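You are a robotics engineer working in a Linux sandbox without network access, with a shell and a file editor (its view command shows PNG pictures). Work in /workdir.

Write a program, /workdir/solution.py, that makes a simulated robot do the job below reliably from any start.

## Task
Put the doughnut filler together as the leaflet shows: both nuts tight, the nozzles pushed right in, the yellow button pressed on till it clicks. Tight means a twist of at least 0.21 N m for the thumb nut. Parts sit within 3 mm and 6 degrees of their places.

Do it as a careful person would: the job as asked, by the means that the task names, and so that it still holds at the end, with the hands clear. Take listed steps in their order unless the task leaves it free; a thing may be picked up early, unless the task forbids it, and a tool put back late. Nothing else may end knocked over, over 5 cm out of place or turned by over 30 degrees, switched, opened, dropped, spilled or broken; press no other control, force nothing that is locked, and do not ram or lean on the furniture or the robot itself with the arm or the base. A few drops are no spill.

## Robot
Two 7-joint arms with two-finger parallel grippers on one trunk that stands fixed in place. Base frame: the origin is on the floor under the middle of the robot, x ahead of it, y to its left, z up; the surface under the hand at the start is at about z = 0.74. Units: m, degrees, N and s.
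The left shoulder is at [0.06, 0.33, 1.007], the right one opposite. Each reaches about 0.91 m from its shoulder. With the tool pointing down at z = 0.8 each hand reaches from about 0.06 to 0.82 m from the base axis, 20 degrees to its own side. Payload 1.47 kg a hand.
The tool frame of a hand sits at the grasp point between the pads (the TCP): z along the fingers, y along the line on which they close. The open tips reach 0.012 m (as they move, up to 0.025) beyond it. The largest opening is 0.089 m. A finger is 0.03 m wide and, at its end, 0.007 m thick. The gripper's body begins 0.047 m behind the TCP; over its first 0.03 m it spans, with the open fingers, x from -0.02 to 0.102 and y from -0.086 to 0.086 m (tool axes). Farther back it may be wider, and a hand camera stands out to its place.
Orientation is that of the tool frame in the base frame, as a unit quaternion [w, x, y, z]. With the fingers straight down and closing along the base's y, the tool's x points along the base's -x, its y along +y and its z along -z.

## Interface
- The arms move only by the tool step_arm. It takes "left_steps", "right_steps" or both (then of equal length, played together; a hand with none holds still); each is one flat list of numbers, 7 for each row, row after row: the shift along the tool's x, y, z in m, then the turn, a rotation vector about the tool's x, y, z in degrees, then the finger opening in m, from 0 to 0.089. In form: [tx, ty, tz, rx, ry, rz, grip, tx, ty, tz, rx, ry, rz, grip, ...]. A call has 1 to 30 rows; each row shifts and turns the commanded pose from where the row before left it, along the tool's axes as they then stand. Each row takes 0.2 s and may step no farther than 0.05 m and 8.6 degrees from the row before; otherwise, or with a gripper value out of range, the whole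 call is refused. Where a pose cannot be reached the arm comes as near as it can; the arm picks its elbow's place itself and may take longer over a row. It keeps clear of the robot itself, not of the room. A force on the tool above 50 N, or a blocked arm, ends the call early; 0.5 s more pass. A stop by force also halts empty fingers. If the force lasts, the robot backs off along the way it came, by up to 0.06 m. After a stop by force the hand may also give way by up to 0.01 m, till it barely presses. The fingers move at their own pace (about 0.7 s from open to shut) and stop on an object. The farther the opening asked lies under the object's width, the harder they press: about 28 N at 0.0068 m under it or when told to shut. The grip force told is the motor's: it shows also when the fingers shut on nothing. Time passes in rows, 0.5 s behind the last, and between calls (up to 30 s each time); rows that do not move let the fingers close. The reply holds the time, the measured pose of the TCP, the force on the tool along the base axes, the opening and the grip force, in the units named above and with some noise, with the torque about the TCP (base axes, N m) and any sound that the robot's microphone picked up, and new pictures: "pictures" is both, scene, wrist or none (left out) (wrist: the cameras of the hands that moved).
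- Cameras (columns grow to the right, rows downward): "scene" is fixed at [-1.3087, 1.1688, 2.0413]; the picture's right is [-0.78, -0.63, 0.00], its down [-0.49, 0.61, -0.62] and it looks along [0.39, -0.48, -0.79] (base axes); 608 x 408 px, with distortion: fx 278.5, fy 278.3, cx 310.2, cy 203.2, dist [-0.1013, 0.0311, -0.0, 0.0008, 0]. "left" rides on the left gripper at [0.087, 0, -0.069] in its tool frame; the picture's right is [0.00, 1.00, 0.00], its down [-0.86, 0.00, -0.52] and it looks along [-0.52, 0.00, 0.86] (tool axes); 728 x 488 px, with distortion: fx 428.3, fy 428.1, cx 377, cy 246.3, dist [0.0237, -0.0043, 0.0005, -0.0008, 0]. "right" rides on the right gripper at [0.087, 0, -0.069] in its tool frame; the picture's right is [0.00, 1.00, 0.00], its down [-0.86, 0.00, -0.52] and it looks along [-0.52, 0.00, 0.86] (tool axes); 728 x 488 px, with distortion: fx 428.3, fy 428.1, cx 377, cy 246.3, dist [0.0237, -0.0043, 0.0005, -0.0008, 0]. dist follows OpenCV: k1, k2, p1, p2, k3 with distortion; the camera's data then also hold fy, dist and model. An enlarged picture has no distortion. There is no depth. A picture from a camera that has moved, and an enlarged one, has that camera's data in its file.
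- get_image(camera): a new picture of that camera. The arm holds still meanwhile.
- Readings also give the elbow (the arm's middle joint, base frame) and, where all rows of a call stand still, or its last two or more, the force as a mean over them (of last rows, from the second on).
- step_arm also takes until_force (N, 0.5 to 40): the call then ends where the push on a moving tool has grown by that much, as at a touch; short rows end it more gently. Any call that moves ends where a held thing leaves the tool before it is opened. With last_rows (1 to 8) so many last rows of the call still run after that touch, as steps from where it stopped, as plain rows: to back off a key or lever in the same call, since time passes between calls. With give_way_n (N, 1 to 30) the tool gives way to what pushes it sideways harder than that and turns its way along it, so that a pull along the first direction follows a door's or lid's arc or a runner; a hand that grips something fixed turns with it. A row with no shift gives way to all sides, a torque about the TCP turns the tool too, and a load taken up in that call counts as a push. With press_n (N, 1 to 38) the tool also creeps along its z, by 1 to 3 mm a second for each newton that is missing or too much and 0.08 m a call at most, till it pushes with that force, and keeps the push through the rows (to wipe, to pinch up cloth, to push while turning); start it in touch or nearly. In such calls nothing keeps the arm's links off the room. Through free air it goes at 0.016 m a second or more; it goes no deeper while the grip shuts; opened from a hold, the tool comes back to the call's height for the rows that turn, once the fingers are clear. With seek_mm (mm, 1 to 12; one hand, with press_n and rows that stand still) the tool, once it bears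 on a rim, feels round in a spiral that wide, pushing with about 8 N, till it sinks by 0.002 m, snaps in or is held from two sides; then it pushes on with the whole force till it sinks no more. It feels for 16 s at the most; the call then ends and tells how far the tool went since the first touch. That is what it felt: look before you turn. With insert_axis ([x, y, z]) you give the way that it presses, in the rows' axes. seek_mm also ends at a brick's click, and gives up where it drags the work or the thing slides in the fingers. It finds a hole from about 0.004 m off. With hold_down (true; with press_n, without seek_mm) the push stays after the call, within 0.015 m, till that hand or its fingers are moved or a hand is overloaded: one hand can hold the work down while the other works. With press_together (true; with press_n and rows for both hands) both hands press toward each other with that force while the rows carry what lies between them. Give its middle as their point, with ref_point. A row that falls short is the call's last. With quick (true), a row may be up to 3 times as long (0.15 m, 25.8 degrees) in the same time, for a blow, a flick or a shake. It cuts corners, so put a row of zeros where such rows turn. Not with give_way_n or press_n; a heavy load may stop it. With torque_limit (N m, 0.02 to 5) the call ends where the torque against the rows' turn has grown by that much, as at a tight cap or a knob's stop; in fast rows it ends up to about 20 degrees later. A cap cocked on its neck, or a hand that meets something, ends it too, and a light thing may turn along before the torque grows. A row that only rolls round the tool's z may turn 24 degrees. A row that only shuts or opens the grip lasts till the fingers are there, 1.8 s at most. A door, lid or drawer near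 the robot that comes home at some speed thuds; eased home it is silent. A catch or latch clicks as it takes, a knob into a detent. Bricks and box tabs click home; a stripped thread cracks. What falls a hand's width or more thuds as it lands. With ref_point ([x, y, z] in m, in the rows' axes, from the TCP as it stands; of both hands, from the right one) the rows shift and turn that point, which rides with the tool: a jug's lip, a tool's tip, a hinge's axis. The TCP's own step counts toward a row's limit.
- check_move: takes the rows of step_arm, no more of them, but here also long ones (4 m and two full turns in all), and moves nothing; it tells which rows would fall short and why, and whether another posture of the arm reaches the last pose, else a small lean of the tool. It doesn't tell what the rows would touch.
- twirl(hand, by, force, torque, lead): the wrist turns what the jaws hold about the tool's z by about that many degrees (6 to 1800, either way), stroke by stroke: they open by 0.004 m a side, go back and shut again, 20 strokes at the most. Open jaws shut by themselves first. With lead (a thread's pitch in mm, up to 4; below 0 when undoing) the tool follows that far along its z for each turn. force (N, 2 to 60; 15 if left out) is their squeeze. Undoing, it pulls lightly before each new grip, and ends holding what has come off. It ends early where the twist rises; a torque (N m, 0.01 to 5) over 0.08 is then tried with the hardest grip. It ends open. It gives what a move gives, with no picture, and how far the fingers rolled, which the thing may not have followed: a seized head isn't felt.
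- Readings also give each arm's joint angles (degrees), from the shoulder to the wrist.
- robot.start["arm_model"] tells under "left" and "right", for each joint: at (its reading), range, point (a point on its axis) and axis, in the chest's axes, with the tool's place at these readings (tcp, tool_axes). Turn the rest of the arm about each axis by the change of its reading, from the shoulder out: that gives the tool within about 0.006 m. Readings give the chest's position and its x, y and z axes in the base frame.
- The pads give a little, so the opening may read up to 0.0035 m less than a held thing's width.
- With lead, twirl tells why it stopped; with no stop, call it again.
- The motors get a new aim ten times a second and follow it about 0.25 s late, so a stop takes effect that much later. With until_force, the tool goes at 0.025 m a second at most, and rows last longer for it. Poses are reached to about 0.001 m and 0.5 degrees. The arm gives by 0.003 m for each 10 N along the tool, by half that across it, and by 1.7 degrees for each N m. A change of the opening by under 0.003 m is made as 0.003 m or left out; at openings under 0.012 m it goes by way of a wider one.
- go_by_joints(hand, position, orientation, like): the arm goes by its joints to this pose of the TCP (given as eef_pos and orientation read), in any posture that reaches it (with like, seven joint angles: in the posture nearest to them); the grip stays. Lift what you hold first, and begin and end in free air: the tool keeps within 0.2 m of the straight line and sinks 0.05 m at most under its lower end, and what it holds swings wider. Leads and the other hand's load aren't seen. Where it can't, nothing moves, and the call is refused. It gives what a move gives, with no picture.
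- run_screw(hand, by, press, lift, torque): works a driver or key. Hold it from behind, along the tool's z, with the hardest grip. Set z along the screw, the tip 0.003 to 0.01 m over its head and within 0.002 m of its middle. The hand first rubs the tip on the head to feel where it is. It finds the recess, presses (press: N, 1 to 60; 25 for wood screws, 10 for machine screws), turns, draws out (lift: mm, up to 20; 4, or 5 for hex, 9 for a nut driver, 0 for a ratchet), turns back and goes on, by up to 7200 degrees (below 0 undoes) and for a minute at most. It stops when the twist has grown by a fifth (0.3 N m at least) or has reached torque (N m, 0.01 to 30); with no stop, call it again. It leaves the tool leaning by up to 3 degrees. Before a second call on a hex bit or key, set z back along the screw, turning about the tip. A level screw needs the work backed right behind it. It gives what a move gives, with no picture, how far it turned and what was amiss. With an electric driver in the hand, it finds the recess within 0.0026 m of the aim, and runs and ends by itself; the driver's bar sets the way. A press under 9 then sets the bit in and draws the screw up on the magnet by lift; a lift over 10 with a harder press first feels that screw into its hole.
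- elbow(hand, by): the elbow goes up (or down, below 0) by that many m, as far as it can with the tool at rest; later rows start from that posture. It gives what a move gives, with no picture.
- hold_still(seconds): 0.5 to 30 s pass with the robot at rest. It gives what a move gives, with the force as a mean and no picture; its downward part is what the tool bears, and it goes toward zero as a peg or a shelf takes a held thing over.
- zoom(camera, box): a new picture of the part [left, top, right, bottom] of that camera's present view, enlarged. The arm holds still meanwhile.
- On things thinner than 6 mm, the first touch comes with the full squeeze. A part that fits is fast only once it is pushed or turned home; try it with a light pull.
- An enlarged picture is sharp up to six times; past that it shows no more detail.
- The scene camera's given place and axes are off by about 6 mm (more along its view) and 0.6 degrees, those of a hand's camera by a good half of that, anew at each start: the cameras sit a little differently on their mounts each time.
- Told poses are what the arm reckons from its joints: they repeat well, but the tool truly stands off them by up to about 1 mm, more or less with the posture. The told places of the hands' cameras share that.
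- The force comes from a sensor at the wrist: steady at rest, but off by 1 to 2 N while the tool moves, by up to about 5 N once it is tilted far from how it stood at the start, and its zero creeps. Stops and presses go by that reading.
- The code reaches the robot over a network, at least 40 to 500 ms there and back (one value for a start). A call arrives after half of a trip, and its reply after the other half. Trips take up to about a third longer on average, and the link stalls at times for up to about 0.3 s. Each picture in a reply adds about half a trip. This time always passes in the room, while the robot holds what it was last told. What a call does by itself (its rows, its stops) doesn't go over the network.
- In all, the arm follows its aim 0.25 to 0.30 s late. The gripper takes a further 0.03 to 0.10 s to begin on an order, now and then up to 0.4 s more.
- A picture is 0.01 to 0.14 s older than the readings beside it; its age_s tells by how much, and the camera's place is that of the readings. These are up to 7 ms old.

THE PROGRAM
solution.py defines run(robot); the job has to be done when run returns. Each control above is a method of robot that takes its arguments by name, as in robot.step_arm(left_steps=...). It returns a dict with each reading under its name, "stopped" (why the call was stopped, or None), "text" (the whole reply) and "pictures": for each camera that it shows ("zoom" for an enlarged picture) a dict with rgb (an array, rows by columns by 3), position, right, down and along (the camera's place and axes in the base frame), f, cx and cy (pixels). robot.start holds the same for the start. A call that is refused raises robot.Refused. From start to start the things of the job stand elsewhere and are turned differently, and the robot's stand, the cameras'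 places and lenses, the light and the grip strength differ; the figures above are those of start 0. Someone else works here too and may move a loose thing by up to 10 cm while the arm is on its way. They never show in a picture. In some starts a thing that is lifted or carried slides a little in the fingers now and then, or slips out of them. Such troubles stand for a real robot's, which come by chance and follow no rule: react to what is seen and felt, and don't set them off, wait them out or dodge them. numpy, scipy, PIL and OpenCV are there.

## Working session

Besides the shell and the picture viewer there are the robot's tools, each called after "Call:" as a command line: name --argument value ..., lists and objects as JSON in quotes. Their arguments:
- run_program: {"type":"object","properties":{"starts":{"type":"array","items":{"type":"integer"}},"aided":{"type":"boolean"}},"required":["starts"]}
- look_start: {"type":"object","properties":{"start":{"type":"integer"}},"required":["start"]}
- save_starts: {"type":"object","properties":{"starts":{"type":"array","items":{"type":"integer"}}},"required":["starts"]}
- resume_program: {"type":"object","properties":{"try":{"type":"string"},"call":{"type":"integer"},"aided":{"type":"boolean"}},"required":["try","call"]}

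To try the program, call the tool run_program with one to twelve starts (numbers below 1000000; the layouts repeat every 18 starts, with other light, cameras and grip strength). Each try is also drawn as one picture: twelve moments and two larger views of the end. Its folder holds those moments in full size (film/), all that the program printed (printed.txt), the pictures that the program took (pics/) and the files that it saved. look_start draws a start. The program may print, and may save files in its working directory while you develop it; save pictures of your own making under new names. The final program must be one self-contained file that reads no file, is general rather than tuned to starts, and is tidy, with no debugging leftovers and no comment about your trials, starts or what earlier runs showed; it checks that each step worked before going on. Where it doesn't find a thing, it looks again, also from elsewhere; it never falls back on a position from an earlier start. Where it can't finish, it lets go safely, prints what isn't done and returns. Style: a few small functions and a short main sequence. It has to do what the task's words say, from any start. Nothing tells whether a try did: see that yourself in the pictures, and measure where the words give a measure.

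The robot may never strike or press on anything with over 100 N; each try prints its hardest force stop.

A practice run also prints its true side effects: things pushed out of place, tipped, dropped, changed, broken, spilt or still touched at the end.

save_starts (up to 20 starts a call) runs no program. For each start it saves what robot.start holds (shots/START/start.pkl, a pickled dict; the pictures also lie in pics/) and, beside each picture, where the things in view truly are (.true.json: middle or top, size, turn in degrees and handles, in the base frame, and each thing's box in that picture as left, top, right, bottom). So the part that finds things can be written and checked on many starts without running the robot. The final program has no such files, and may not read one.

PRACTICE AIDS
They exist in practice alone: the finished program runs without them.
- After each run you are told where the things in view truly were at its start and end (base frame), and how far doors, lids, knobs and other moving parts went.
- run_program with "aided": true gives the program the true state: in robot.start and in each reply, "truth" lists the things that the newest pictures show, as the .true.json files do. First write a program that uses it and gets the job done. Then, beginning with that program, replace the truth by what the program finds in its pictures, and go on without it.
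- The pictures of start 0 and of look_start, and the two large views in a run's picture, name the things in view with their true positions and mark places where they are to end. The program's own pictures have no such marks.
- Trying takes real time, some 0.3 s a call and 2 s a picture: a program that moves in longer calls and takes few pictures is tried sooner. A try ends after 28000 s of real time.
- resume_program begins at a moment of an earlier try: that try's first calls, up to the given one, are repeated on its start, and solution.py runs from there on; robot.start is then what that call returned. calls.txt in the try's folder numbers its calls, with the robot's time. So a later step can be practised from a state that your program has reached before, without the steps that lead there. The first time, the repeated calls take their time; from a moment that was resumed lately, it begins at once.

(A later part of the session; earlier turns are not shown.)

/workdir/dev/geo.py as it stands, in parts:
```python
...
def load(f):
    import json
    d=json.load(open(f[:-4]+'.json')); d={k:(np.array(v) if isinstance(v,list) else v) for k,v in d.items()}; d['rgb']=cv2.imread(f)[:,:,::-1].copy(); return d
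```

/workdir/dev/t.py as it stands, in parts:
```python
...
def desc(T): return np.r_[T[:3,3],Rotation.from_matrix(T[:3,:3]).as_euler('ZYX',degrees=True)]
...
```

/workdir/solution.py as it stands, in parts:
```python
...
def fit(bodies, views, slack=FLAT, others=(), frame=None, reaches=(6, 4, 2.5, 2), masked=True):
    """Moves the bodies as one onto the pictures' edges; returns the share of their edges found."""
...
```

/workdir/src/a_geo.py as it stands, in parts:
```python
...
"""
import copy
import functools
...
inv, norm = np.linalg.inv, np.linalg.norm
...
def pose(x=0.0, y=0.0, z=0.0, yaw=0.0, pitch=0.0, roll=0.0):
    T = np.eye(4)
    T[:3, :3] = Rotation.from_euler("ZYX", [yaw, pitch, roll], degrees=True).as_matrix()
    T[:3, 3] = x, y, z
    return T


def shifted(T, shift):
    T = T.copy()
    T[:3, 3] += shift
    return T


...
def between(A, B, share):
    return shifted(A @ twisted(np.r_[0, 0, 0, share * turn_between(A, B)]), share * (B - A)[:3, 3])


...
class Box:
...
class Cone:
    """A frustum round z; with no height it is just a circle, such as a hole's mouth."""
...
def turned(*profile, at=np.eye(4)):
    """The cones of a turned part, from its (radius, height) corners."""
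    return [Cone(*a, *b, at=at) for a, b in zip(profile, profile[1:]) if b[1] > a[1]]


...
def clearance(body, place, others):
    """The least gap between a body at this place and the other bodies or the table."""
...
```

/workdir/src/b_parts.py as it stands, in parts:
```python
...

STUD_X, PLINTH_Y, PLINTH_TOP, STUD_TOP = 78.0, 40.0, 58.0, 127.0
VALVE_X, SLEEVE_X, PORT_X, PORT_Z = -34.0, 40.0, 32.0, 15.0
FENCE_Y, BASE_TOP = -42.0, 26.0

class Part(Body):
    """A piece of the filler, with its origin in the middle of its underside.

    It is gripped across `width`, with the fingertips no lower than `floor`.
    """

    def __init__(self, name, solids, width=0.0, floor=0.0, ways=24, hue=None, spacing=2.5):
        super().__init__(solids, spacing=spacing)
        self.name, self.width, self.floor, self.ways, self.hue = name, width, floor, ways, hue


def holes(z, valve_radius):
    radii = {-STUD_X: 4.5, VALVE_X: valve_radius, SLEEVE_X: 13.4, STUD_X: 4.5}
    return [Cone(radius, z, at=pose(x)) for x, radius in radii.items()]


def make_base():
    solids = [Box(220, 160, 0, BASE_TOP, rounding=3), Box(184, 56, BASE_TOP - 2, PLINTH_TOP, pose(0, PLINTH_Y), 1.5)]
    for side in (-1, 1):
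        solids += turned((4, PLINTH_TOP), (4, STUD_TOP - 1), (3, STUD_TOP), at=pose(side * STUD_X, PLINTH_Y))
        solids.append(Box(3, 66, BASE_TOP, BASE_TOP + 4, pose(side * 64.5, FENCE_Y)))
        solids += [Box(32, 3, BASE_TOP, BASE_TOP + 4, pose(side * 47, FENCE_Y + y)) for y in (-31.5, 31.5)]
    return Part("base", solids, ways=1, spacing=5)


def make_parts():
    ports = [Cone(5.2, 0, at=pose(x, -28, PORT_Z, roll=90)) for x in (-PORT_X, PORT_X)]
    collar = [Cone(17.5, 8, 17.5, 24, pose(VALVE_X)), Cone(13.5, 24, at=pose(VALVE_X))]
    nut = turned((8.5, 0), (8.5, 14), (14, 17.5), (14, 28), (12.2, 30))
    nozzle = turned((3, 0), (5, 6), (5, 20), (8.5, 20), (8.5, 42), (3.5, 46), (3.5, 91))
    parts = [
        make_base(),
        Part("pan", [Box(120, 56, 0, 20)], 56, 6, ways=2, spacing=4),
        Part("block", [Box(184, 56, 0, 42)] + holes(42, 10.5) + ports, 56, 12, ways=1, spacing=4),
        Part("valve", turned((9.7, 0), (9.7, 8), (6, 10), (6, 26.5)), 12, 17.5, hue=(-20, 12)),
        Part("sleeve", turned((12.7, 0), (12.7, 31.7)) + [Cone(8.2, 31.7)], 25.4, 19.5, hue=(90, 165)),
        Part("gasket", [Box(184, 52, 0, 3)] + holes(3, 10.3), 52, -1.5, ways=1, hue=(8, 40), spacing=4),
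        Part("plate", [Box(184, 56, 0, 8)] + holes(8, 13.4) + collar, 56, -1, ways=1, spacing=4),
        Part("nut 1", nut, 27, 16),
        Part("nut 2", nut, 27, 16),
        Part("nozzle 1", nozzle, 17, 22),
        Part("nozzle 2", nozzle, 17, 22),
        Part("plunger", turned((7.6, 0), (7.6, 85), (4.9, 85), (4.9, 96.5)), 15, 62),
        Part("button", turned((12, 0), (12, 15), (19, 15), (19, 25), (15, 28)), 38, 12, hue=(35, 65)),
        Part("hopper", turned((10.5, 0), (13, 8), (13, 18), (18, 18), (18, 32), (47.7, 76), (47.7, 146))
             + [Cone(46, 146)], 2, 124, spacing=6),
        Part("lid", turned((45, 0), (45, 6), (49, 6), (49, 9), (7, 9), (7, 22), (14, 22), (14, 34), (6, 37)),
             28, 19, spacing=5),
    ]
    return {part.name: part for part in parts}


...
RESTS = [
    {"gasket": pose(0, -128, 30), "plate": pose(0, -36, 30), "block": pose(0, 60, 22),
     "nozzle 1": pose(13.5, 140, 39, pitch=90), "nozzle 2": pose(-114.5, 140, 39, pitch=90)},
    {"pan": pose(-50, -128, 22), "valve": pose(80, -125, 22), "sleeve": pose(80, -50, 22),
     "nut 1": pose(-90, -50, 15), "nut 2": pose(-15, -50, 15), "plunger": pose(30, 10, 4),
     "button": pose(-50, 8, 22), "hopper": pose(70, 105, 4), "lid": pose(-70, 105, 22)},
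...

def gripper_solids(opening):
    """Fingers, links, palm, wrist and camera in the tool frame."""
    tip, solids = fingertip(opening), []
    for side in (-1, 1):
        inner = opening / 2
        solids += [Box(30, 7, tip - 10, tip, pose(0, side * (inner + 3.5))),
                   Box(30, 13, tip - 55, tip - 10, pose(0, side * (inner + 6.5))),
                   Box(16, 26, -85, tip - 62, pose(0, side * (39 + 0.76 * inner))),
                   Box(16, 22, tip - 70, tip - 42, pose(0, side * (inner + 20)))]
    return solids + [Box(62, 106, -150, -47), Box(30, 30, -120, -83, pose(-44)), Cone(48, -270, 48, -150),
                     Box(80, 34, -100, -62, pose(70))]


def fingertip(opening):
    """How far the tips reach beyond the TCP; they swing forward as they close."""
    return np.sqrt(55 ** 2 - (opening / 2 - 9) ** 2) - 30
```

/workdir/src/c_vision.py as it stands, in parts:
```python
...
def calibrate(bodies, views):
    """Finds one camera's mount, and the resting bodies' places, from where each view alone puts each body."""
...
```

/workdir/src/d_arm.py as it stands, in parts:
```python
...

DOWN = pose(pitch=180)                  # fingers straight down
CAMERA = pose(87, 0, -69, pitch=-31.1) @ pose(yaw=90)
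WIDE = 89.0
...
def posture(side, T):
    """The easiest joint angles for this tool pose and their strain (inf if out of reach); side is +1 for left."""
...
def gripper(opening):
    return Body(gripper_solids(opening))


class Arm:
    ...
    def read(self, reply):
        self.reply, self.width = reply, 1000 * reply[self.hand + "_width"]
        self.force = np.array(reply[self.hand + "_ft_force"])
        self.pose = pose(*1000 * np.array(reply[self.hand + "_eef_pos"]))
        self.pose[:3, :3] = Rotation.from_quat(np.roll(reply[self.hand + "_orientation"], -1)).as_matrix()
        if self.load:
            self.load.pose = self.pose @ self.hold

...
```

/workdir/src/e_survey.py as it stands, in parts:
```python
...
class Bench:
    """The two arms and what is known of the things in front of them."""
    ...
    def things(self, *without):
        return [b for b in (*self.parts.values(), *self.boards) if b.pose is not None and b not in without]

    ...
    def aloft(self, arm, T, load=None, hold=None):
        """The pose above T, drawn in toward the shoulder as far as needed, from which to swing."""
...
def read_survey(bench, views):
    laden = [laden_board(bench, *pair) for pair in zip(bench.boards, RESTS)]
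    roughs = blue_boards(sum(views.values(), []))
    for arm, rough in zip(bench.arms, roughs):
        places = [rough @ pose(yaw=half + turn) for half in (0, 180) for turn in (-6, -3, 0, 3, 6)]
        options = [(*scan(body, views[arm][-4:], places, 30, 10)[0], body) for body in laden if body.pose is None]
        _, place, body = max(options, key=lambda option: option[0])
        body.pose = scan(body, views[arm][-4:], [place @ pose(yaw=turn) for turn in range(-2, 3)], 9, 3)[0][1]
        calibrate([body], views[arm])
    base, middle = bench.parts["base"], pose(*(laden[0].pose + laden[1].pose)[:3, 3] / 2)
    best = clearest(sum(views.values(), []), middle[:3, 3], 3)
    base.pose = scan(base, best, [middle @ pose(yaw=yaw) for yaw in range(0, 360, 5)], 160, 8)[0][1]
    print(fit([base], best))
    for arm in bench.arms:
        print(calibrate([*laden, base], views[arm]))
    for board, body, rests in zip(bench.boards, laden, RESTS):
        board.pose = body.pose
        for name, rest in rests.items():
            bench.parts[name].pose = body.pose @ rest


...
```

View /workdir/dev/a.png

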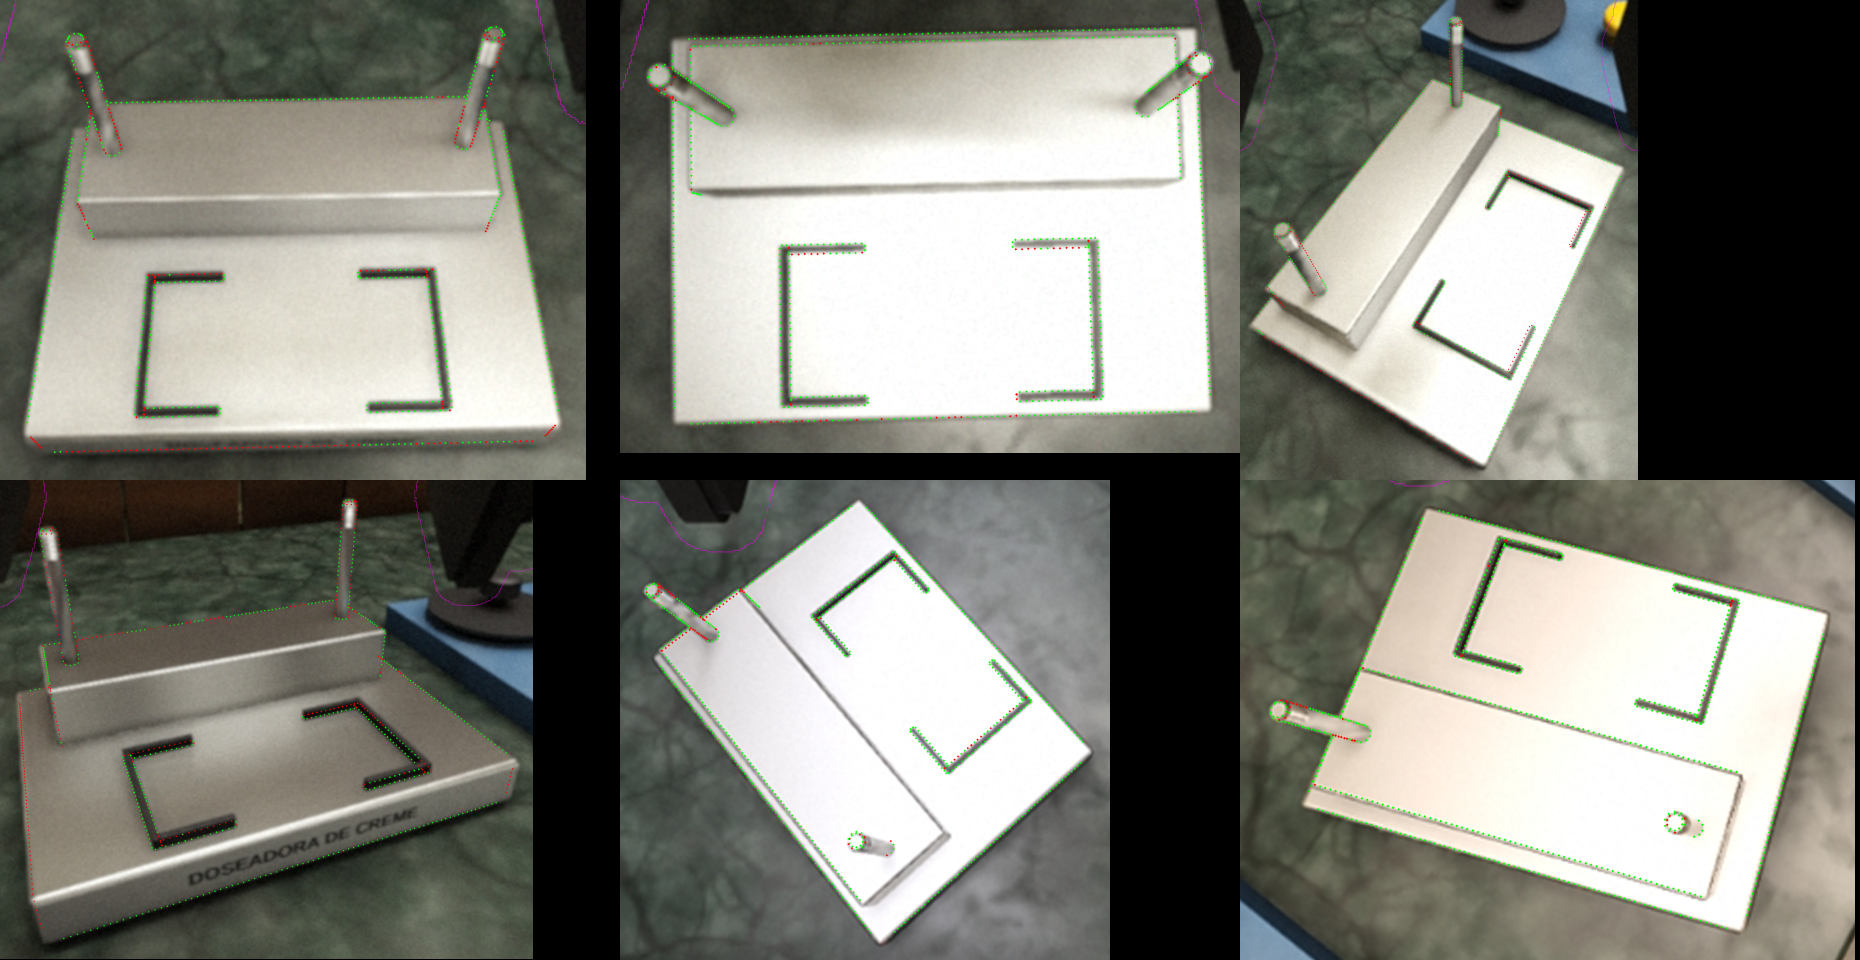

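```bash
cd /workdir; python3 - <<'EOF'
s=open('src/b_parts.py').read()
s=s.replace("78.0, 40.0, 58.0, 127.0","78.0, 40.0, 57.0, 127.0").replace("FENCE_Y, BASE_TOP = -42.0, 26.0","FENCE_Y, BASE_TOP = -40.0, 25.0")
s=s.replace("Box(3, 66, BASE_TOP, BASE_TOP + 4, pose(side * 64.5, FENCE_Y))","Box(3, 65, BASE_TOP, BASE_TOP + 4, pose(side * 63, FENCE_Y))")
s=s.replace("[Box(32, 3, BASE_TOP, BASE_TOP + 4, pose(side * 47, FENCE_Y + y)) for y in (-31.5, 31.5)]","[Box(31.5, 3, BASE_TOP, BASE_TOP + 4, pose(side * 45.75, FENCE_Y + y)) for y in (-31, 31)]")
s=s.replace('''    It is gripped across `width`, with the fingertips no lower than `floor`.
    """

    def __init__(self, name, solids, width=0.0, floor=0.0, ways=24, hue=None, spacing=2.5):
        super().__init__(solids, spacing=spacing)
        self.name, self.width, self.floor, self.ways, self.hue = name, width, floor, ways, hue
''','''    It is gripped across `width` at one of `spots`, with the fingertips no lower than `floor`,
    and looks the same in so many `ways` round its axis.
    """

    def __init__(self, name, solids, width, floor, ways=24, spots=((0, 0),), leans=(0, 15, 30, 45, 60),
                 hue=None, spacing=2.0):
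        super().__init__(solids, spacing=spacing)
        self.name, self.width, self.floor, self.ways = name, width, floor, ways
        self.spots, self.leans, self.hue = spots, leans, hue

    def alike(self, place):
        return [place @ pose(yaw=360 * k / self.ways) for k in range(self.ways)]

    def grasps(self):
        """(awkwardness, tool pose in the part's frame), the plainest first."""
        found = []
        for (x, y), lean, sign, flip in itertools.product(self.spots, self.leans, (1, -1), (0, 180)):
            if (flip and self.ways > 1) or (sign < 0 and lean not in (15, 30, 45, 60)):
                continue
            corner = pose(x + sign * np.interp(lean, [0, 15, 45, 90], [15, 6, 0, -7]), y, self.floor, pitch=sign * lean)
            grasp = corner @ DOWN @ pose(15 * sign, 0, -fingertip(self.width))
            turned_round = pose(x, y) @ pose(yaw=flip) @ pose(-x, -y) @ grasp
            found.append((abs(lean - self.leans[0]) / 15 + abs(x) / 30 + 0.3 * (sign < 0), turned_round))
        return sorted(found, key=lambda item: item[0])
''')
s=s.replace('return Part("base", solids, ways=1, spacing=5)','return Part("base", solids, 56, BASE_TOP + 8, 1, [(x, PLINTH_Y) for x in (0, -25, 25)], spacing=4)')
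a=s.index('    parts = [\n'); b=s.index('    return {part.name')
s=s[:a]+'''    hopper = turned((10.5, 0), (13, 8), (13, 18), (18, 18), (18, 32), (47.7, 76), (47.7, 146)) + [Cone(46, 146)]
    lid = turned((45, 0), (45, 6), (49, 6), (49, 9), (7, 9), (7, 22), (14, 22), (14, 34), (6, 37))
    long = dict(ways=1, spots=((0, 0), (-25, 0), (25, 0)), leans=(0, 15, 30), spacing=3)
    parts = [
        make_base(),
        Part("pan", [Box(120, 56, 0, 20)], 56, 6, ways=2, spacing=3),
        Part("block", [Box(184, 56, 0, 42)] + holes(42, 10.5) + ports, 56, 12, **long),
        Part("valve", turned((9.7, 0), (9.7, 8), (6, 10), (6, 26.5)), 12, 17.5, hue=(-20, 12)),
        Part("sleeve", turned((12.7, 0), (12.7, 31.7)) + [Cone(8.2, 31.7)], 25.4, 19.5, hue=(90, 165)),
        Part("gasket", [Box(184, 52, 0, 3)] + holes(3, 10.3), 52, -2.5, hue=(8, 40), **long),
        Part("plate", [Box(184, 56, 0, 8)] + holes(8, 13.4) + collar, 56, -1, **long),
        Part("nut 1", nut, 27, 14, leans=(0,)),
        Part("nut 2", nut, 27, 14, leans=(0,)),
        Part("nozzle 1", nozzle, 17, 22, leans=(90, 80, 70)),
        Part("nozzle 2", nozzle, 17, 22, leans=(90, 80, 70)),
        Part("plunger", turned((7.6, 0), (7.6, 85), (4.9, 85), (4.9, 96.5)), 15.2, 60),
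        Part("button", turned((12, 0), (12, 15), (19, 15), (19, 25), (15, 28)), 38, 10, hue=(35, 65)),
        Part("hopper", hopper, 4, 122, spots=((0, 45.6), (0, -45.6)), spacing=4),
        Part("lid", lid, 28, 17, spacing=4),
    ]
'''+s[b:]
s=s.replace('''    return solids + [Box(62, 106, -150, -47), Box(30, 30, -120, -83, pose(-44)), Cone(48, -270, 48, -150),
                     Box(80, 34, -100, -62, pose(70))]''','''    return solids + [Box(46, 112, -77, -45), Box(72, 112, -150, -77), Box(34, 36, -124, -79, pose(-44)),
                     Cone(52, -270, 52, -150), Box(84, 40, -102, -60, pose(70))]''')
s=s.replace('''

def gripper_solids(''','''
# The leaflet's order: part, what it goes on, its place there, and how far it slides on along its own axis.
Step = collections.namedtuple("Step", "part host seat travel")
STEPS = [
    Step("pan", "base", pose(0, FENCE_Y, BASE_TOP), 4),
    Step("block", "base", pose(0, PLINTH_Y, PLINTH_TOP), 70),
    Step("valve", "block", pose(VALVE_X, 0, 26), 16),
    Step("sleeve", "block", pose(SLEEVE_X, 0, 24), 18),
    Step("gasket", "base", pose(0, PLINTH_Y, PLINTH_TOP + 42), 28),
    Step("plate", "base", pose(0, PLINTH_Y, PLINTH_TOP + 45), 25),
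    Step("nut 1", "base", pose(-STUD_X, PLINTH_Y, PLINTH_TOP + 53), 17),
    Step("nut 2", "base", pose(STUD_X, PLINTH_Y, PLINTH_TOP + 53), 17),
    Step("nozzle 1", "block", pose(-PORT_X, -8, PORT_Z, roll=90), 20),
    Step("nozzle 2", "block", pose(PORT_X, -8, PORT_Z, roll=90), 20),
    Step("plunger", "sleeve", pose(), 32),
    Step("button", "plunger", pose(z=85), 12),
    Step("hopper", "plate", pose(VALVE_X, 0, 6), 18),
    Step("lid", "hopper", pose(z=140), 6),
]


def gripper_solids(''')
s=s.replace("STUD_X, PLINTH_Y,","DOWN = pose(pitch=180)                  # fingers straight down\nSTUD_X, PLINTH_Y,",1)
open('src/b_parts.py','w').write(s)
s=open('src/d_arm.py').read(); s=s.replace("DOWN = pose(pitch=180)                  # fingers straight down\n",""); open('src/d_arm.py','w').write(s)
s=open('src/a_geo.py').read(); s=s.replace("import copy","import collections\nimport copy"); open('src/a_geo.py','w').write(s)
s=open('src/e_survey.py').read()
s=s.replace('''    print(fit([base], best))
    for arm in bench.arms:
        print(calibrate([*laden, base], views[arm]))
''','''    fit([base], best)
    for arm in bench.arms:
        calibrate(laden, views[arm])
''')
open('src/e_survey.py','w').write(s)
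EOF
cat > src/f_plan.py <<'EOF'


# ---------------------------------------------------------------- planning

HOVER = 50.0            # how far the empty hand stands back along its fingers
Plan = collections.namedtuple("Plan", "cost arm grasp source target")


def opening_for(part):
    return part.width + (10 if part.leans[0] else 16)


def lift_for(part):
    """The shift that takes a part off its rest."""
    return np.array([0, 0, 15 if part.leans[0] else 30.0])


def sweeps_clear(body, hold, poses, others):
    """Whether a body that rides on the tool touches nothing on the straight ways between these poses."""
    for A, B in zip(poses, poses[1:]):
        for share in np.linspace(0, 1, 2 + int(norm((B - A)[:3, 3]) / 30)):
            if clearance(body, between(A, B, share) @ hold, others) < 0.4:
                return False
    return True


def stop_is_clear(bench, arm, part, grasp, place, away):
    """Whether the hand gets to a part at this place empty, and off with it by `away` and upward."""
    T, hold, others = place @ grasp, inv(grasp), bench.things(part) + bench.keep_out
    back, off = T @ pose(z=-HOVER), shifted(T, away)
    empty, laden = bench.aloft(arm, back), bench.aloft(arm, off, part, hold)
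    return (empty is not None and laden is not None
            and sweeps_clear(gripper(opening_for(part)), np.eye(4), [T, back, empty], others)
            and sweeps_clear(gripper(part.width), np.eye(4), [T, off, laden], others)
            and sweeps_clear(part, hold, [off, laden], others))


def best_stop(bench, arm, part, grasp, place, away):
    """The least strain with which the hand can have the part at this place, and how the part is then turned."""
    options = []
    for way in part.alike(place):
        T = way @ grasp
        strain = posture(arm.side, T)[1] if T[2, 2] < -0.3 else np.inf
        if strain < np.inf:
            strain = max(strain, *(posture(arm.side, U)[1] for U in (T @ pose(z=-HOVER), shifted(T, away))))
            options.append((strain + 3 * (1 + T[2, 2]), way))
    for strain, way in sorted(options, key=lambda option: option[0]):
        if strain < np.inf and stop_is_clear(bench, arm, part, grasp, way, away):
            return strain, way
    return np.inf, None


def plan_move(bench, part, target, away, arms=None):
    """The easiest hand and grasp to take the part to the target, coming in from `away`; None if there is none."""
    best = Plan(np.inf, None, None, None, None)
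    target = shifted(target, [0, 0, max(0, -part.floor - 1) * 2])
    for (cost, grasp), arm in itertools.product(part.grasps(), arms or bench.arms):
        if cost < best.cost:
            taking, source = best_stop(bench, arm, part, grasp, part.pose, lift_for(part))
            if cost + taking < best.cost:
                giving, way = best_stop(bench, arm, part, grasp, target, away)
                if cost + taking + giving < best.cost:
                    best = Plan(cost + taking + giving, arm, grasp, source, way)
    return best if best.arm else None


def seat_of(bench, step):
    return bench.parts[step.host].pose @ step.seat


def approach_of(bench, step):
    return seat_of(bench, step)[:3, 2] * (step.travel + 15)
EOF
cat > dev/lay.py <<'EOF'
exec(open('/workdir/dev/t.py').read())
def layout(s):
    th={}
    for f in glob.glob(f'/workdir/shots/{s}/pics/*.true.json'):
        for t in json.load(open(f))['things']: th[t['name']]=t
    bench=Bench(FakeRobot)
    def P(n): t=th[n]; return pose(t['centre'][0]*1000,t['centre'][1]*1000,t['foot_top_z'][0]*1000,t['yaw'])
    bench.parts['base'].pose=P('doughnut filler base')
    bench.boards[0].pose=P('pump block')@inv(RESTS[0]['block'])
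    for n,k in (('drip pan','pan'),('hopper lid','lid'),('plunger button','button')):
        if n in th: bench.boards[1].pose=P(n)@inv(RESTS[1][k]); break
    for b,r in zip(bench.boards,RESTS):
        for n,T in r.items(): bench.parts[n].pose=b.pose@T
    return bench,th
def lean(T): return round(np.degrees(np.arccos(-T[2,2])))
if __name__=='__main__':
  for s in map(int,sys.argv[1:]):
    bench,th=layout(s); out=[]; t=time.time()
    for st in STEPS:
        part=bench.parts[st.part]; p=plan_move(bench,part,seat_of(bench,st),approach_of(bench,st))
        out.append(f"{st.part[:4]}{st.part[-1] if st.part[-1] in '12' else ''}:"+(f"{p.arm.hand[0]}{lean(p.source@p.grasp)}/{lean(p.target@p.grasp)}({p.cost:.1f})" if p else 'NONE'))
        part.pose=seat_of(bench,st)
    print(s,desc(bench.parts['base'].pose)[[0,1,3]].round(),' '.join(out),round(time.time()-t),flush=True)
EOF
(python3 dev/lay.py 0 1 2 3 4 5 6 7 8 > dev/o1.txt &  python3 dev/lay.py 9 10 11 12 13 14 15 16 17 > dev/o2.txt; wait); cat dev/o1.txt dev/o2.txt
```

```text
0 [ 385.  -32. -142.] pan:l0/0(0.0) bloc:l0/0(0.0) valv:r0/0(1.3) slee:r0/0(0.0) gask:r0/0(0.2) plat:l0/0(0.1) nut 1:l0/0(0.0) nut 2:r0/0(0.1) nozz1:l0/15(0.2) nozz2:l0/15(0.3) plun:r0/0(0.0) butt:r0/0(0.0) hopp:r0/0(0.0) lid:r0/0(0.2) 3Traceback (most recent call last):
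  File "/workdir/dev/lay.py", line 21, in <module>
    out.append(f"{st.part[:4]}{st.part[-1] if st.part[-1] in '12' else ''}:"+(f"{p.arm.hand[0]}{lean(p.source@p.grasp)}/{lean(p.target@p.grasp)}({p.cost:.1f})" if p else 'NONE'))
                                                                                                ~~~~^^^^^^^^^^^^^^^^^^
  File "/workdir/dev/lay.py", line 15, in lean
    def lean(T): return round(np.degrees(np.arccos(-T[2,2])))
                        ~~~~~^^^^^^^^^^^^^^^^^^^^^^^^^^^^^^^^
ValueError: cannot convert float NaN to integer
Traceback (most recent call last):
  File "/workdir/dev/lay.py", line 21, in <module>
    out.append(f"{st.part[:4]}{st.part[-1] if st.part[-1] in '12' else ''}:"+(f"{p.arm.hand[0]}{lean(p.source@p.grasp)}/{lean(p.target@p.grasp)}({p.cost:.1f})" if p else 'NONE'))
                                                                                                                         ~~~~^^^^^^^^^^^^^^^^^^
  File "/workdir/dev/lay.py", line 15, in lean
    def lean(T): return round(np.degrees(np.arccos(-T[2,2])))
                        ~~~~~^^^^^^^^^^^^^^^^^^^^^^^^^^^^^^^^
ValueError: cannot convert float NaN to integer
```

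```bash
cd /workdir && wc -l src/*.py dev/*.py && cat src/a_geo.py src/b_parts.py
```

```text
  172 src/a_geo.py
  126 src/b_parts.py
  209 src/c_vision.py
  139 src/d_arm.py
  117 src/e_survey.py
   72 src/f_plan.py
   31 src/z_dev.py
   58 dev/ba.py
    9 dev/calv.py
   20 dev/dims.py
   19 dev/f2.py
   63 dev/fitdims.py
   23 dev/geo.py
   17 dev/kin.py
   23 dev/lay.py
  104 dev/lib0.py
    4 dev/m1.py
   25 dev/m2.py
   18 dev/m3.py
   11 dev/m4.py
   13 dev/mont.py
    9 dev/r1.py
   36 dev/t.py
   19 dev/t1.py
    8 dev/t2.py
   19 dev/t3.py
   21 dev/t4.py
 1385 total
"""Assembles the doughnut filler in the leaflet's order.

Lengths are in mm and angles in degrees; a pose is a 4 x 4 matrix in the robot's base frame.
Parts are modelled by boxes and cones, found by fitting the models' edges to the hand cameras'
pictures, and put in place with guarded moves.
"""
import collections
import copy
import functools
import itertools

import cv2
import numpy as np
from scipy.ndimage import maximum_filter1d
from scipy.spatial.transform import Rotation

inv, norm = np.linalg.inv, np.linalg.norm
TABLE = 740.0
BOARD_TOP = 22.0


class Setback(Exception):
    """A step did not work out; it may be tried again."""


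# ---------------------------------------------------------------- geometry

def pose(x=0.0, y=0.0, z=0.0, yaw=0.0, pitch=0.0, roll=0.0):
    T = np.eye(4)
    T[:3, :3] = Rotation.from_euler("ZYX", [yaw, pitch, roll], degrees=True).as_matrix()
    T[:3, 3] = x, y, z
    return T


def shifted(T, shift):
    T = T.copy()
    T[:3, 3] += shift
    return T


def twisted(delta):
    """The pose that shifts by delta[:3] and turns by the rotation vector delta[3:]."""
    T = pose(*delta[:3])
    T[:3, :3] = Rotation.from_rotvec(delta[3:], degrees=True).as_matrix()
    return T


def carry(T, points):
    return points @ T[:3, :3].T + T[:3, 3]


def turn_between(A, B):
    return Rotation.from_matrix(A[:3, :3].T @ B[:3, :3]).as_rotvec(degrees=True)


def between(A, B, share):
    return shifted(A @ twisted(np.r_[0, 0, 0, share * turn_between(A, B)]), share * (B - A)[:3, 3])


def unit(v):
    return v / (norm(v, axis=-1, keepdims=True) + 1e-9)


def line(a, b, spacing):
    """Rows of (point, tangent) along a straight edge."""
    count = int(norm(b - a) / spacing + 0.5)
    points = a + np.outer((np.arange(count) + 0.5) / max(count, 1), b - a)
    return np.c_[points, np.tile(unit(b - a), (count, 1))]


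def ring(radius, z, spacing):
    angle = np.linspace(0, 2 * np.pi, max(10, int(2 * np.pi * radius / spacing)), endpoint=False)
    c, s = np.cos(angle), np.sin(angle)
    return np.c_[radius * c, radius * s, z + 0 * c, -s, c, 0 * c]


class Box:
    def __init__(self, length, width, z0, z1, at=np.eye(4), rounding=0.0):
        self.at, self.rounding = at @ pose(z=(z0 + z1) / 2), rounding
        self.half = np.array([length, width, z1 - z0]) / 2 - rounding

    def distance(self, points):
        q = np.abs(points) - self.half
        return norm(np.maximum(q, 0), axis=-1) + np.minimum(q.max(-1), 0) - self.rounding

    def edges(self, spacing, eye=None):
        """Of a rounded box, the eye sees only the outline."""
        rows = [np.zeros((0, 6))]
        for axis, s1, s2 in itertools.product(range(3), (-1, 1), (-1, 1)):
            along, n1, n2 = np.roll(np.eye(3), -axis, 0) * [[1], [s1], [s2]]
            middle, out = (n1 + n2) * self.half, unit(n1 + n2)
            if self.rounding and eye is not None:
                if (eye - middle) @ n1 * ((eye - middle) @ n2) > 0:
                    continue
                out = unit(np.cross(along, eye - middle))
                out *= np.sign(out @ (n1 + n2))
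            middle = middle + self.rounding * out
            rows.append(line(middle - along * self.half, middle + along * self.half, spacing))
        return np.vstack(rows)


class Cone:
    """A frustum round z; with no height it is just a circle, such as a hole's mouth."""

    def __init__(self, r0, z0, r1=None, z1=None, at=np.eye(4)):
        self.at, self.r0, self.z0 = at, r0, z0
        self.r1, self.z1 = (r0, z0) if r1 is None else (r1, z1)
        self.slope = (self.r1 - r0) / max(self.z1 - z0, 1e-6)

    def distance(self, points):
        z = points[..., 2]
        wall = self.r0 + self.slope * (np.clip(z, self.z0, self.z1) - self.z0)
        side = (np.hypot(points[..., 0], points[..., 1]) - wall) / np.hypot(1, self.slope)
        return np.maximum(side, np.maximum(self.z0 - z, z - self.z1))

    def edges(self, spacing, eye=None):
        rows = [ring(self.r1, self.z1, spacing)]
        if self.z1 == self.z0:
            return rows[0]
        sides = np.arange(4) * np.pi / 2
        if eye is not None:
            cosine = (self.r0 + self.slope * (eye[2] - self.z0)) / norm(eye[:2])
            sides = np.arctan2(eye[1], eye[0]) + np.array([-1, 1]) * np.arccos(cosine) if abs(cosine) < 1 else []
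        for angle in sides:
            out = np.array([np.cos(angle), np.sin(angle), 0])
            rows.append(line(self.r0 * out + [0, 0, self.z0], self.r1 * out + [0, 0, self.z1], spacing))
        return np.vstack(rows + [ring(self.r0, self.z0, spacing)])


def turned(*profile, at=np.eye(4)):
    """The cones of a turned part, from its (radius, height) corners."""
    return [Cone(*a, *b, at=at) for a, b in zip(profile, profile[1:]) if b[1] > a[1]]


class Body:
    def __init__(self, solids, place=None, spacing=5.0):
        self.solids, self.pose, self.spacing = solids, place, spacing
        self.hull = self.edges(5.0)[:, :3]
        self.middle = (self.hull.min(0) + self.hull.max(0)) / 2
        self.radius = norm(self.hull - self.middle, axis=1).max()

    def edges(self, spacing, eye=None):
        rows = []
        for solid in self.solids:
            e = solid.edges(spacing, None if eye is None else carry(inv(solid.at), eye))
            rows.append(np.c_[carry(solid.at, e[:, :3]), e[:, 3:] @ solid.at[:3, :3].T])
        return np.vstack(rows)

    def distance(self, points, place=None):
        """Signed distance of points from the body; far ones get a lower bound."""
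        local = carry(inv(self.pose if place is None else place), points)
        distance = norm(local - self.middle, axis=-1) - self.radius
        near = distance < 15
        if near.any():
            distance[near] = np.min([s.distance(carry(inv(s.at), local[near])) for s in self.solids], axis=0)
        return distance

    def centre(self):
        return carry(self.pose, self.middle)

    def top(self):
        return carry(self.pose, self.hull)[:, 2].max()


def clearance(body, place, others):
    """The least gap between a body at this place and the other bodies or the table."""
    points = carry(place, body.hull)
    gaps = [points[:, 2].min() - TABLE]
    for other in others:
        if norm(other.centre() - carry(place, body.middle)) < body.radius + other.radius + 15:
            gaps += [other.distance(points).min(), body.distance(carry(other.pose, other.hull), place).min()]
    return min(gaps)


# ---------------------------------------------------------------- the parts

DOWN = pose(pitch=180)                  # fingers straight down
STUD_X, PLINTH_Y, PLINTH_TOP, STUD_TOP = 78.0, 40.0, 57.0, 127.0
VALVE_X, SLEEVE_X, PORT_X, PORT_Z = -34.0, 40.0, 32.0, 15.0
FENCE_Y, BASE_TOP = -40.0, 25.0


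class Part(Body):
    """A piece of the filler, with its origin in the middle of its underside.

    It is gripped across `width` at one of `spots`, with the fingertips no lower than `floor`,
    and looks the same in so many `ways` round its axis.
    """

    def __init__(self, name, solids, width, floor, ways=24, spots=((0, 0),), leans=(0, 15, 30, 45, 60),
                 hue=None, spacing=2.0):
        super().__init__(solids, spacing=spacing)
        self.name, self.width, self.floor, self.ways = name, width, floor, ways
        self.spots, self.leans, self.hue = spots, leans, hue

    def alike(self, place):
        return [place @ pose(yaw=360 * k / self.ways) for k in range(self.ways)]

    def grasps(self):
        """(awkwardness, tool pose in the part's frame), the plainest first."""
        found = []
        for (x, y), lean, sign, flip in itertools.product(self.spots, self.leans, (1, -1), (0, 180)):
            if (flip and self.ways > 1) or (sign < 0 and lean not in (15, 30, 45, 60)):
                continue
            corner = pose(x + sign * np.interp(lean, [0, 15, 45, 90], [15, 6, 0, -7]), y, self.floor, pitch=sign * lean)
            grasp = corner @ DOWN @ pose(15 * sign, 0, -fingertip(self.width))
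            turned_round = pose(x, y) @ pose(yaw=flip) @ pose(-x, -y) @ grasp
            found.append((abs(lean - self.leans[0]) / 15 + abs(x) / 30 + 0.3 * (sign < 0), turned_round))
        return sorted(found, key=lambda item: item[0])


def holes(z, valve_radius):
    radii = {-STUD_X: 4.5, VALVE_X: valve_radius, SLEEVE_X: 13.4, STUD_X: 4.5}
    return [Cone(radius, z, at=pose(x)) for x, radius in radii.items()]


def make_base():
    solids = [Box(220, 160, 0, BASE_TOP, rounding=3), Box(184, 56, BASE_TOP - 2, PLINTH_TOP, pose(0, PLINTH_Y), 1.5)]
    for side in (-1, 1):
        solids += turned((4, PLINTH_TOP), (4, STUD_TOP - 1), (3, STUD_TOP), at=pose(side * STUD_X, PLINTH_Y))
        solids.append(Box(3, 65, BASE_TOP, BASE_TOP + 4, pose(side * 63, FENCE_Y)))
        solids += [Box(31.5, 3, BASE_TOP, BASE_TOP + 4, pose(side * 45.75, FENCE_Y + y)) for y in (-31, 31)]
    return Part("base", solids, 56, BASE_TOP + 8, 1, [(x, PLINTH_Y) for x in (0, -25, 25)], spacing=4)


def make_parts():
    ports = [Cone(5.2, 0, at=pose(x, -28, PORT_Z, roll=90)) for x in (-PORT_X, PORT_X)]
    collar = [Cone(17.5, 8, 17.5, 24, pose(VALVE_X)), Cone(13.5, 24, at=pose(VALVE_X))]
    nut = turned((8.5, 0), (8.5, 14), (14, 17.5), (14, 28), (12.2, 30))
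    nozzle = turned((3, 0), (5, 6), (5, 20), (8.5, 20), (8.5, 42), (3.5, 46), (3.5, 91))
    hopper = turned((10.5, 0), (13, 8), (13, 18), (18, 18), (18, 32), (47.7, 76), (47.7, 146)) + [Cone(46, 146)]
    lid = turned((45, 0), (45, 6), (49, 6), (49, 9), (7, 9), (7, 22), (14, 22), (14, 34), (6, 37))
    long = dict(ways=1, spots=((0, 0), (-25, 0), (25, 0)), leans=(0, 15, 30), spacing=3)
    parts = [
        make_base(),
        Part("pan", [Box(120, 56, 0, 20)], 56, 6, ways=2, spacing=3),
        Part("block", [Box(184, 56, 0, 42)] + holes(42, 10.5) + ports, 56, 12, **long),
        Part("valve", turned((9.7, 0), (9.7, 8), (6, 10), (6, 26.5)), 12, 17.5, hue=(-20, 12)),
        Part("sleeve", turned((12.7, 0), (12.7, 31.7)) + [Cone(8.2, 31.7)], 25.4, 19.5, hue=(90, 165)),
        Part("gasket", [Box(184, 52, 0, 3)] + holes(3, 10.3), 52, -2.5, hue=(8, 40), **long),
        Part("plate", [Box(184, 56, 0, 8)] + holes(8, 13.4) + collar, 56, -1, **long),
        Part("nut 1", nut, 27, 14, leans=(0,)),
        Part("nut 2", nut, 27, 14, leans=(0,)),
        Part("nozzle 1", nozzle, 17, 22, leans=(90, 80, 70)),
        Part("nozzle 2", nozzle, 17, 22, leans=(90, 80, 70)),
        Part("plunger", turned((7.6, 0), (7.6, 85), (4.9, 85), (4.9, 96.5)), 15.2, 60),
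        Part("button", turned((12, 0), (12, 15), (19, 15), (19, 25), (15, 28)), 38, 10, hue=(35, 65)),
        Part("hopper", hopper, 4, 122, spots=((0, 45.6), (0, -45.6)), spacing=4),
        Part("lid", lid, 28, 17, spacing=4),
    ]
    return {part.name: part for part in parts}


# Where to look first for each part: the rests that the two drying boards have for them.
RESTS = [
    {"gasket": pose(0, -128, 30), "plate": pose(0, -36, 30), "block": pose(0, 60, 22),
     "nozzle 1": pose(13.5, 140, 39, pitch=90), "nozzle 2": pose(-114.5, 140, 39, pitch=90)},
    {"pan": pose(-50, -128, 22), "valve": pose(80, -125, 22), "sleeve": pose(80, -50, 22),
     "nut 1": pose(-90, -50, 15), "nut 2": pose(-15, -50, 15), "plunger": pose(30, 10, 4),
     "button": pose(-50, 8, 22), "hopper": pose(70, 105, 4), "lid": pose(-70, 105, 22)},
]

# The leaflet's order: part, what it goes on, its place there, and how far it slides on along its own axis.
Step = collections.namedtuple("Step", "part host seat travel")
STEPS = [
    Step("pan", "base", pose(0, FENCE_Y, BASE_TOP), 4),
    Step("block", "base", pose(0, PLINTH_Y, PLINTH_TOP), 70),
    Step("valve", "block", pose(VALVE_X, 0, 26), 16),
    Step("sleeve", "block", pose(SLEEVE_X, 0, 24), 18),
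    Step("gasket", "base", pose(0, PLINTH_Y, PLINTH_TOP + 42), 28),
    Step("plate", "base", pose(0, PLINTH_Y, PLINTH_TOP + 45), 25),
    Step("nut 1", "base", pose(-STUD_X, PLINTH_Y, PLINTH_TOP + 53), 17),
    Step("nut 2", "base", pose(STUD_X, PLINTH_Y, PLINTH_TOP + 53), 17),
    Step("nozzle 1", "block", pose(-PORT_X, -8, PORT_Z, roll=90), 20),
    Step("nozzle 2", "block", pose(PORT_X, -8, PORT_Z, roll=90), 20),
    Step("plunger", "sleeve", pose(), 32),
    Step("button", "plunger", pose(z=85), 12),
    Step("hopper", "plate", pose(VALVE_X, 0, 6), 18),
    Step("lid", "hopper", pose(z=140), 6),
]


def gripper_solids(opening):
    """Fingers, links, palm, wrist and camera in the tool frame."""
    tip, solids = fingertip(opening), []
    for side in (-1, 1):
        inner = opening / 2
        solids += [Box(30, 7, tip - 10, tip, pose(0, side * (inner + 3.5))),
                   Box(30, 13, tip - 55, tip - 10, pose(0, side * (inner + 6.5))),
                   Box(16, 26, -85, tip - 62, pose(0, side * (39 + 0.76 * inner))),
                   Box(16, 22, tip - 70, tip - 42, pose(0, side * (inner + 20)))]
    return solids + [Box(46, 112, -77, -45), Box(72, 112, -150, -77), Box(34, 36, -124, -79, pose(-44)),
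                     Cone(52, -270, 52, -150), Box(84, 40, -102, -60, pose(70))]


def fingertip(opening):
    """How far the tips reach beyond the TCP; they swing forward as they close."""
    return np.sqrt(55 ** 2 - (opening / 2 - 9) ** 2) - 30
```

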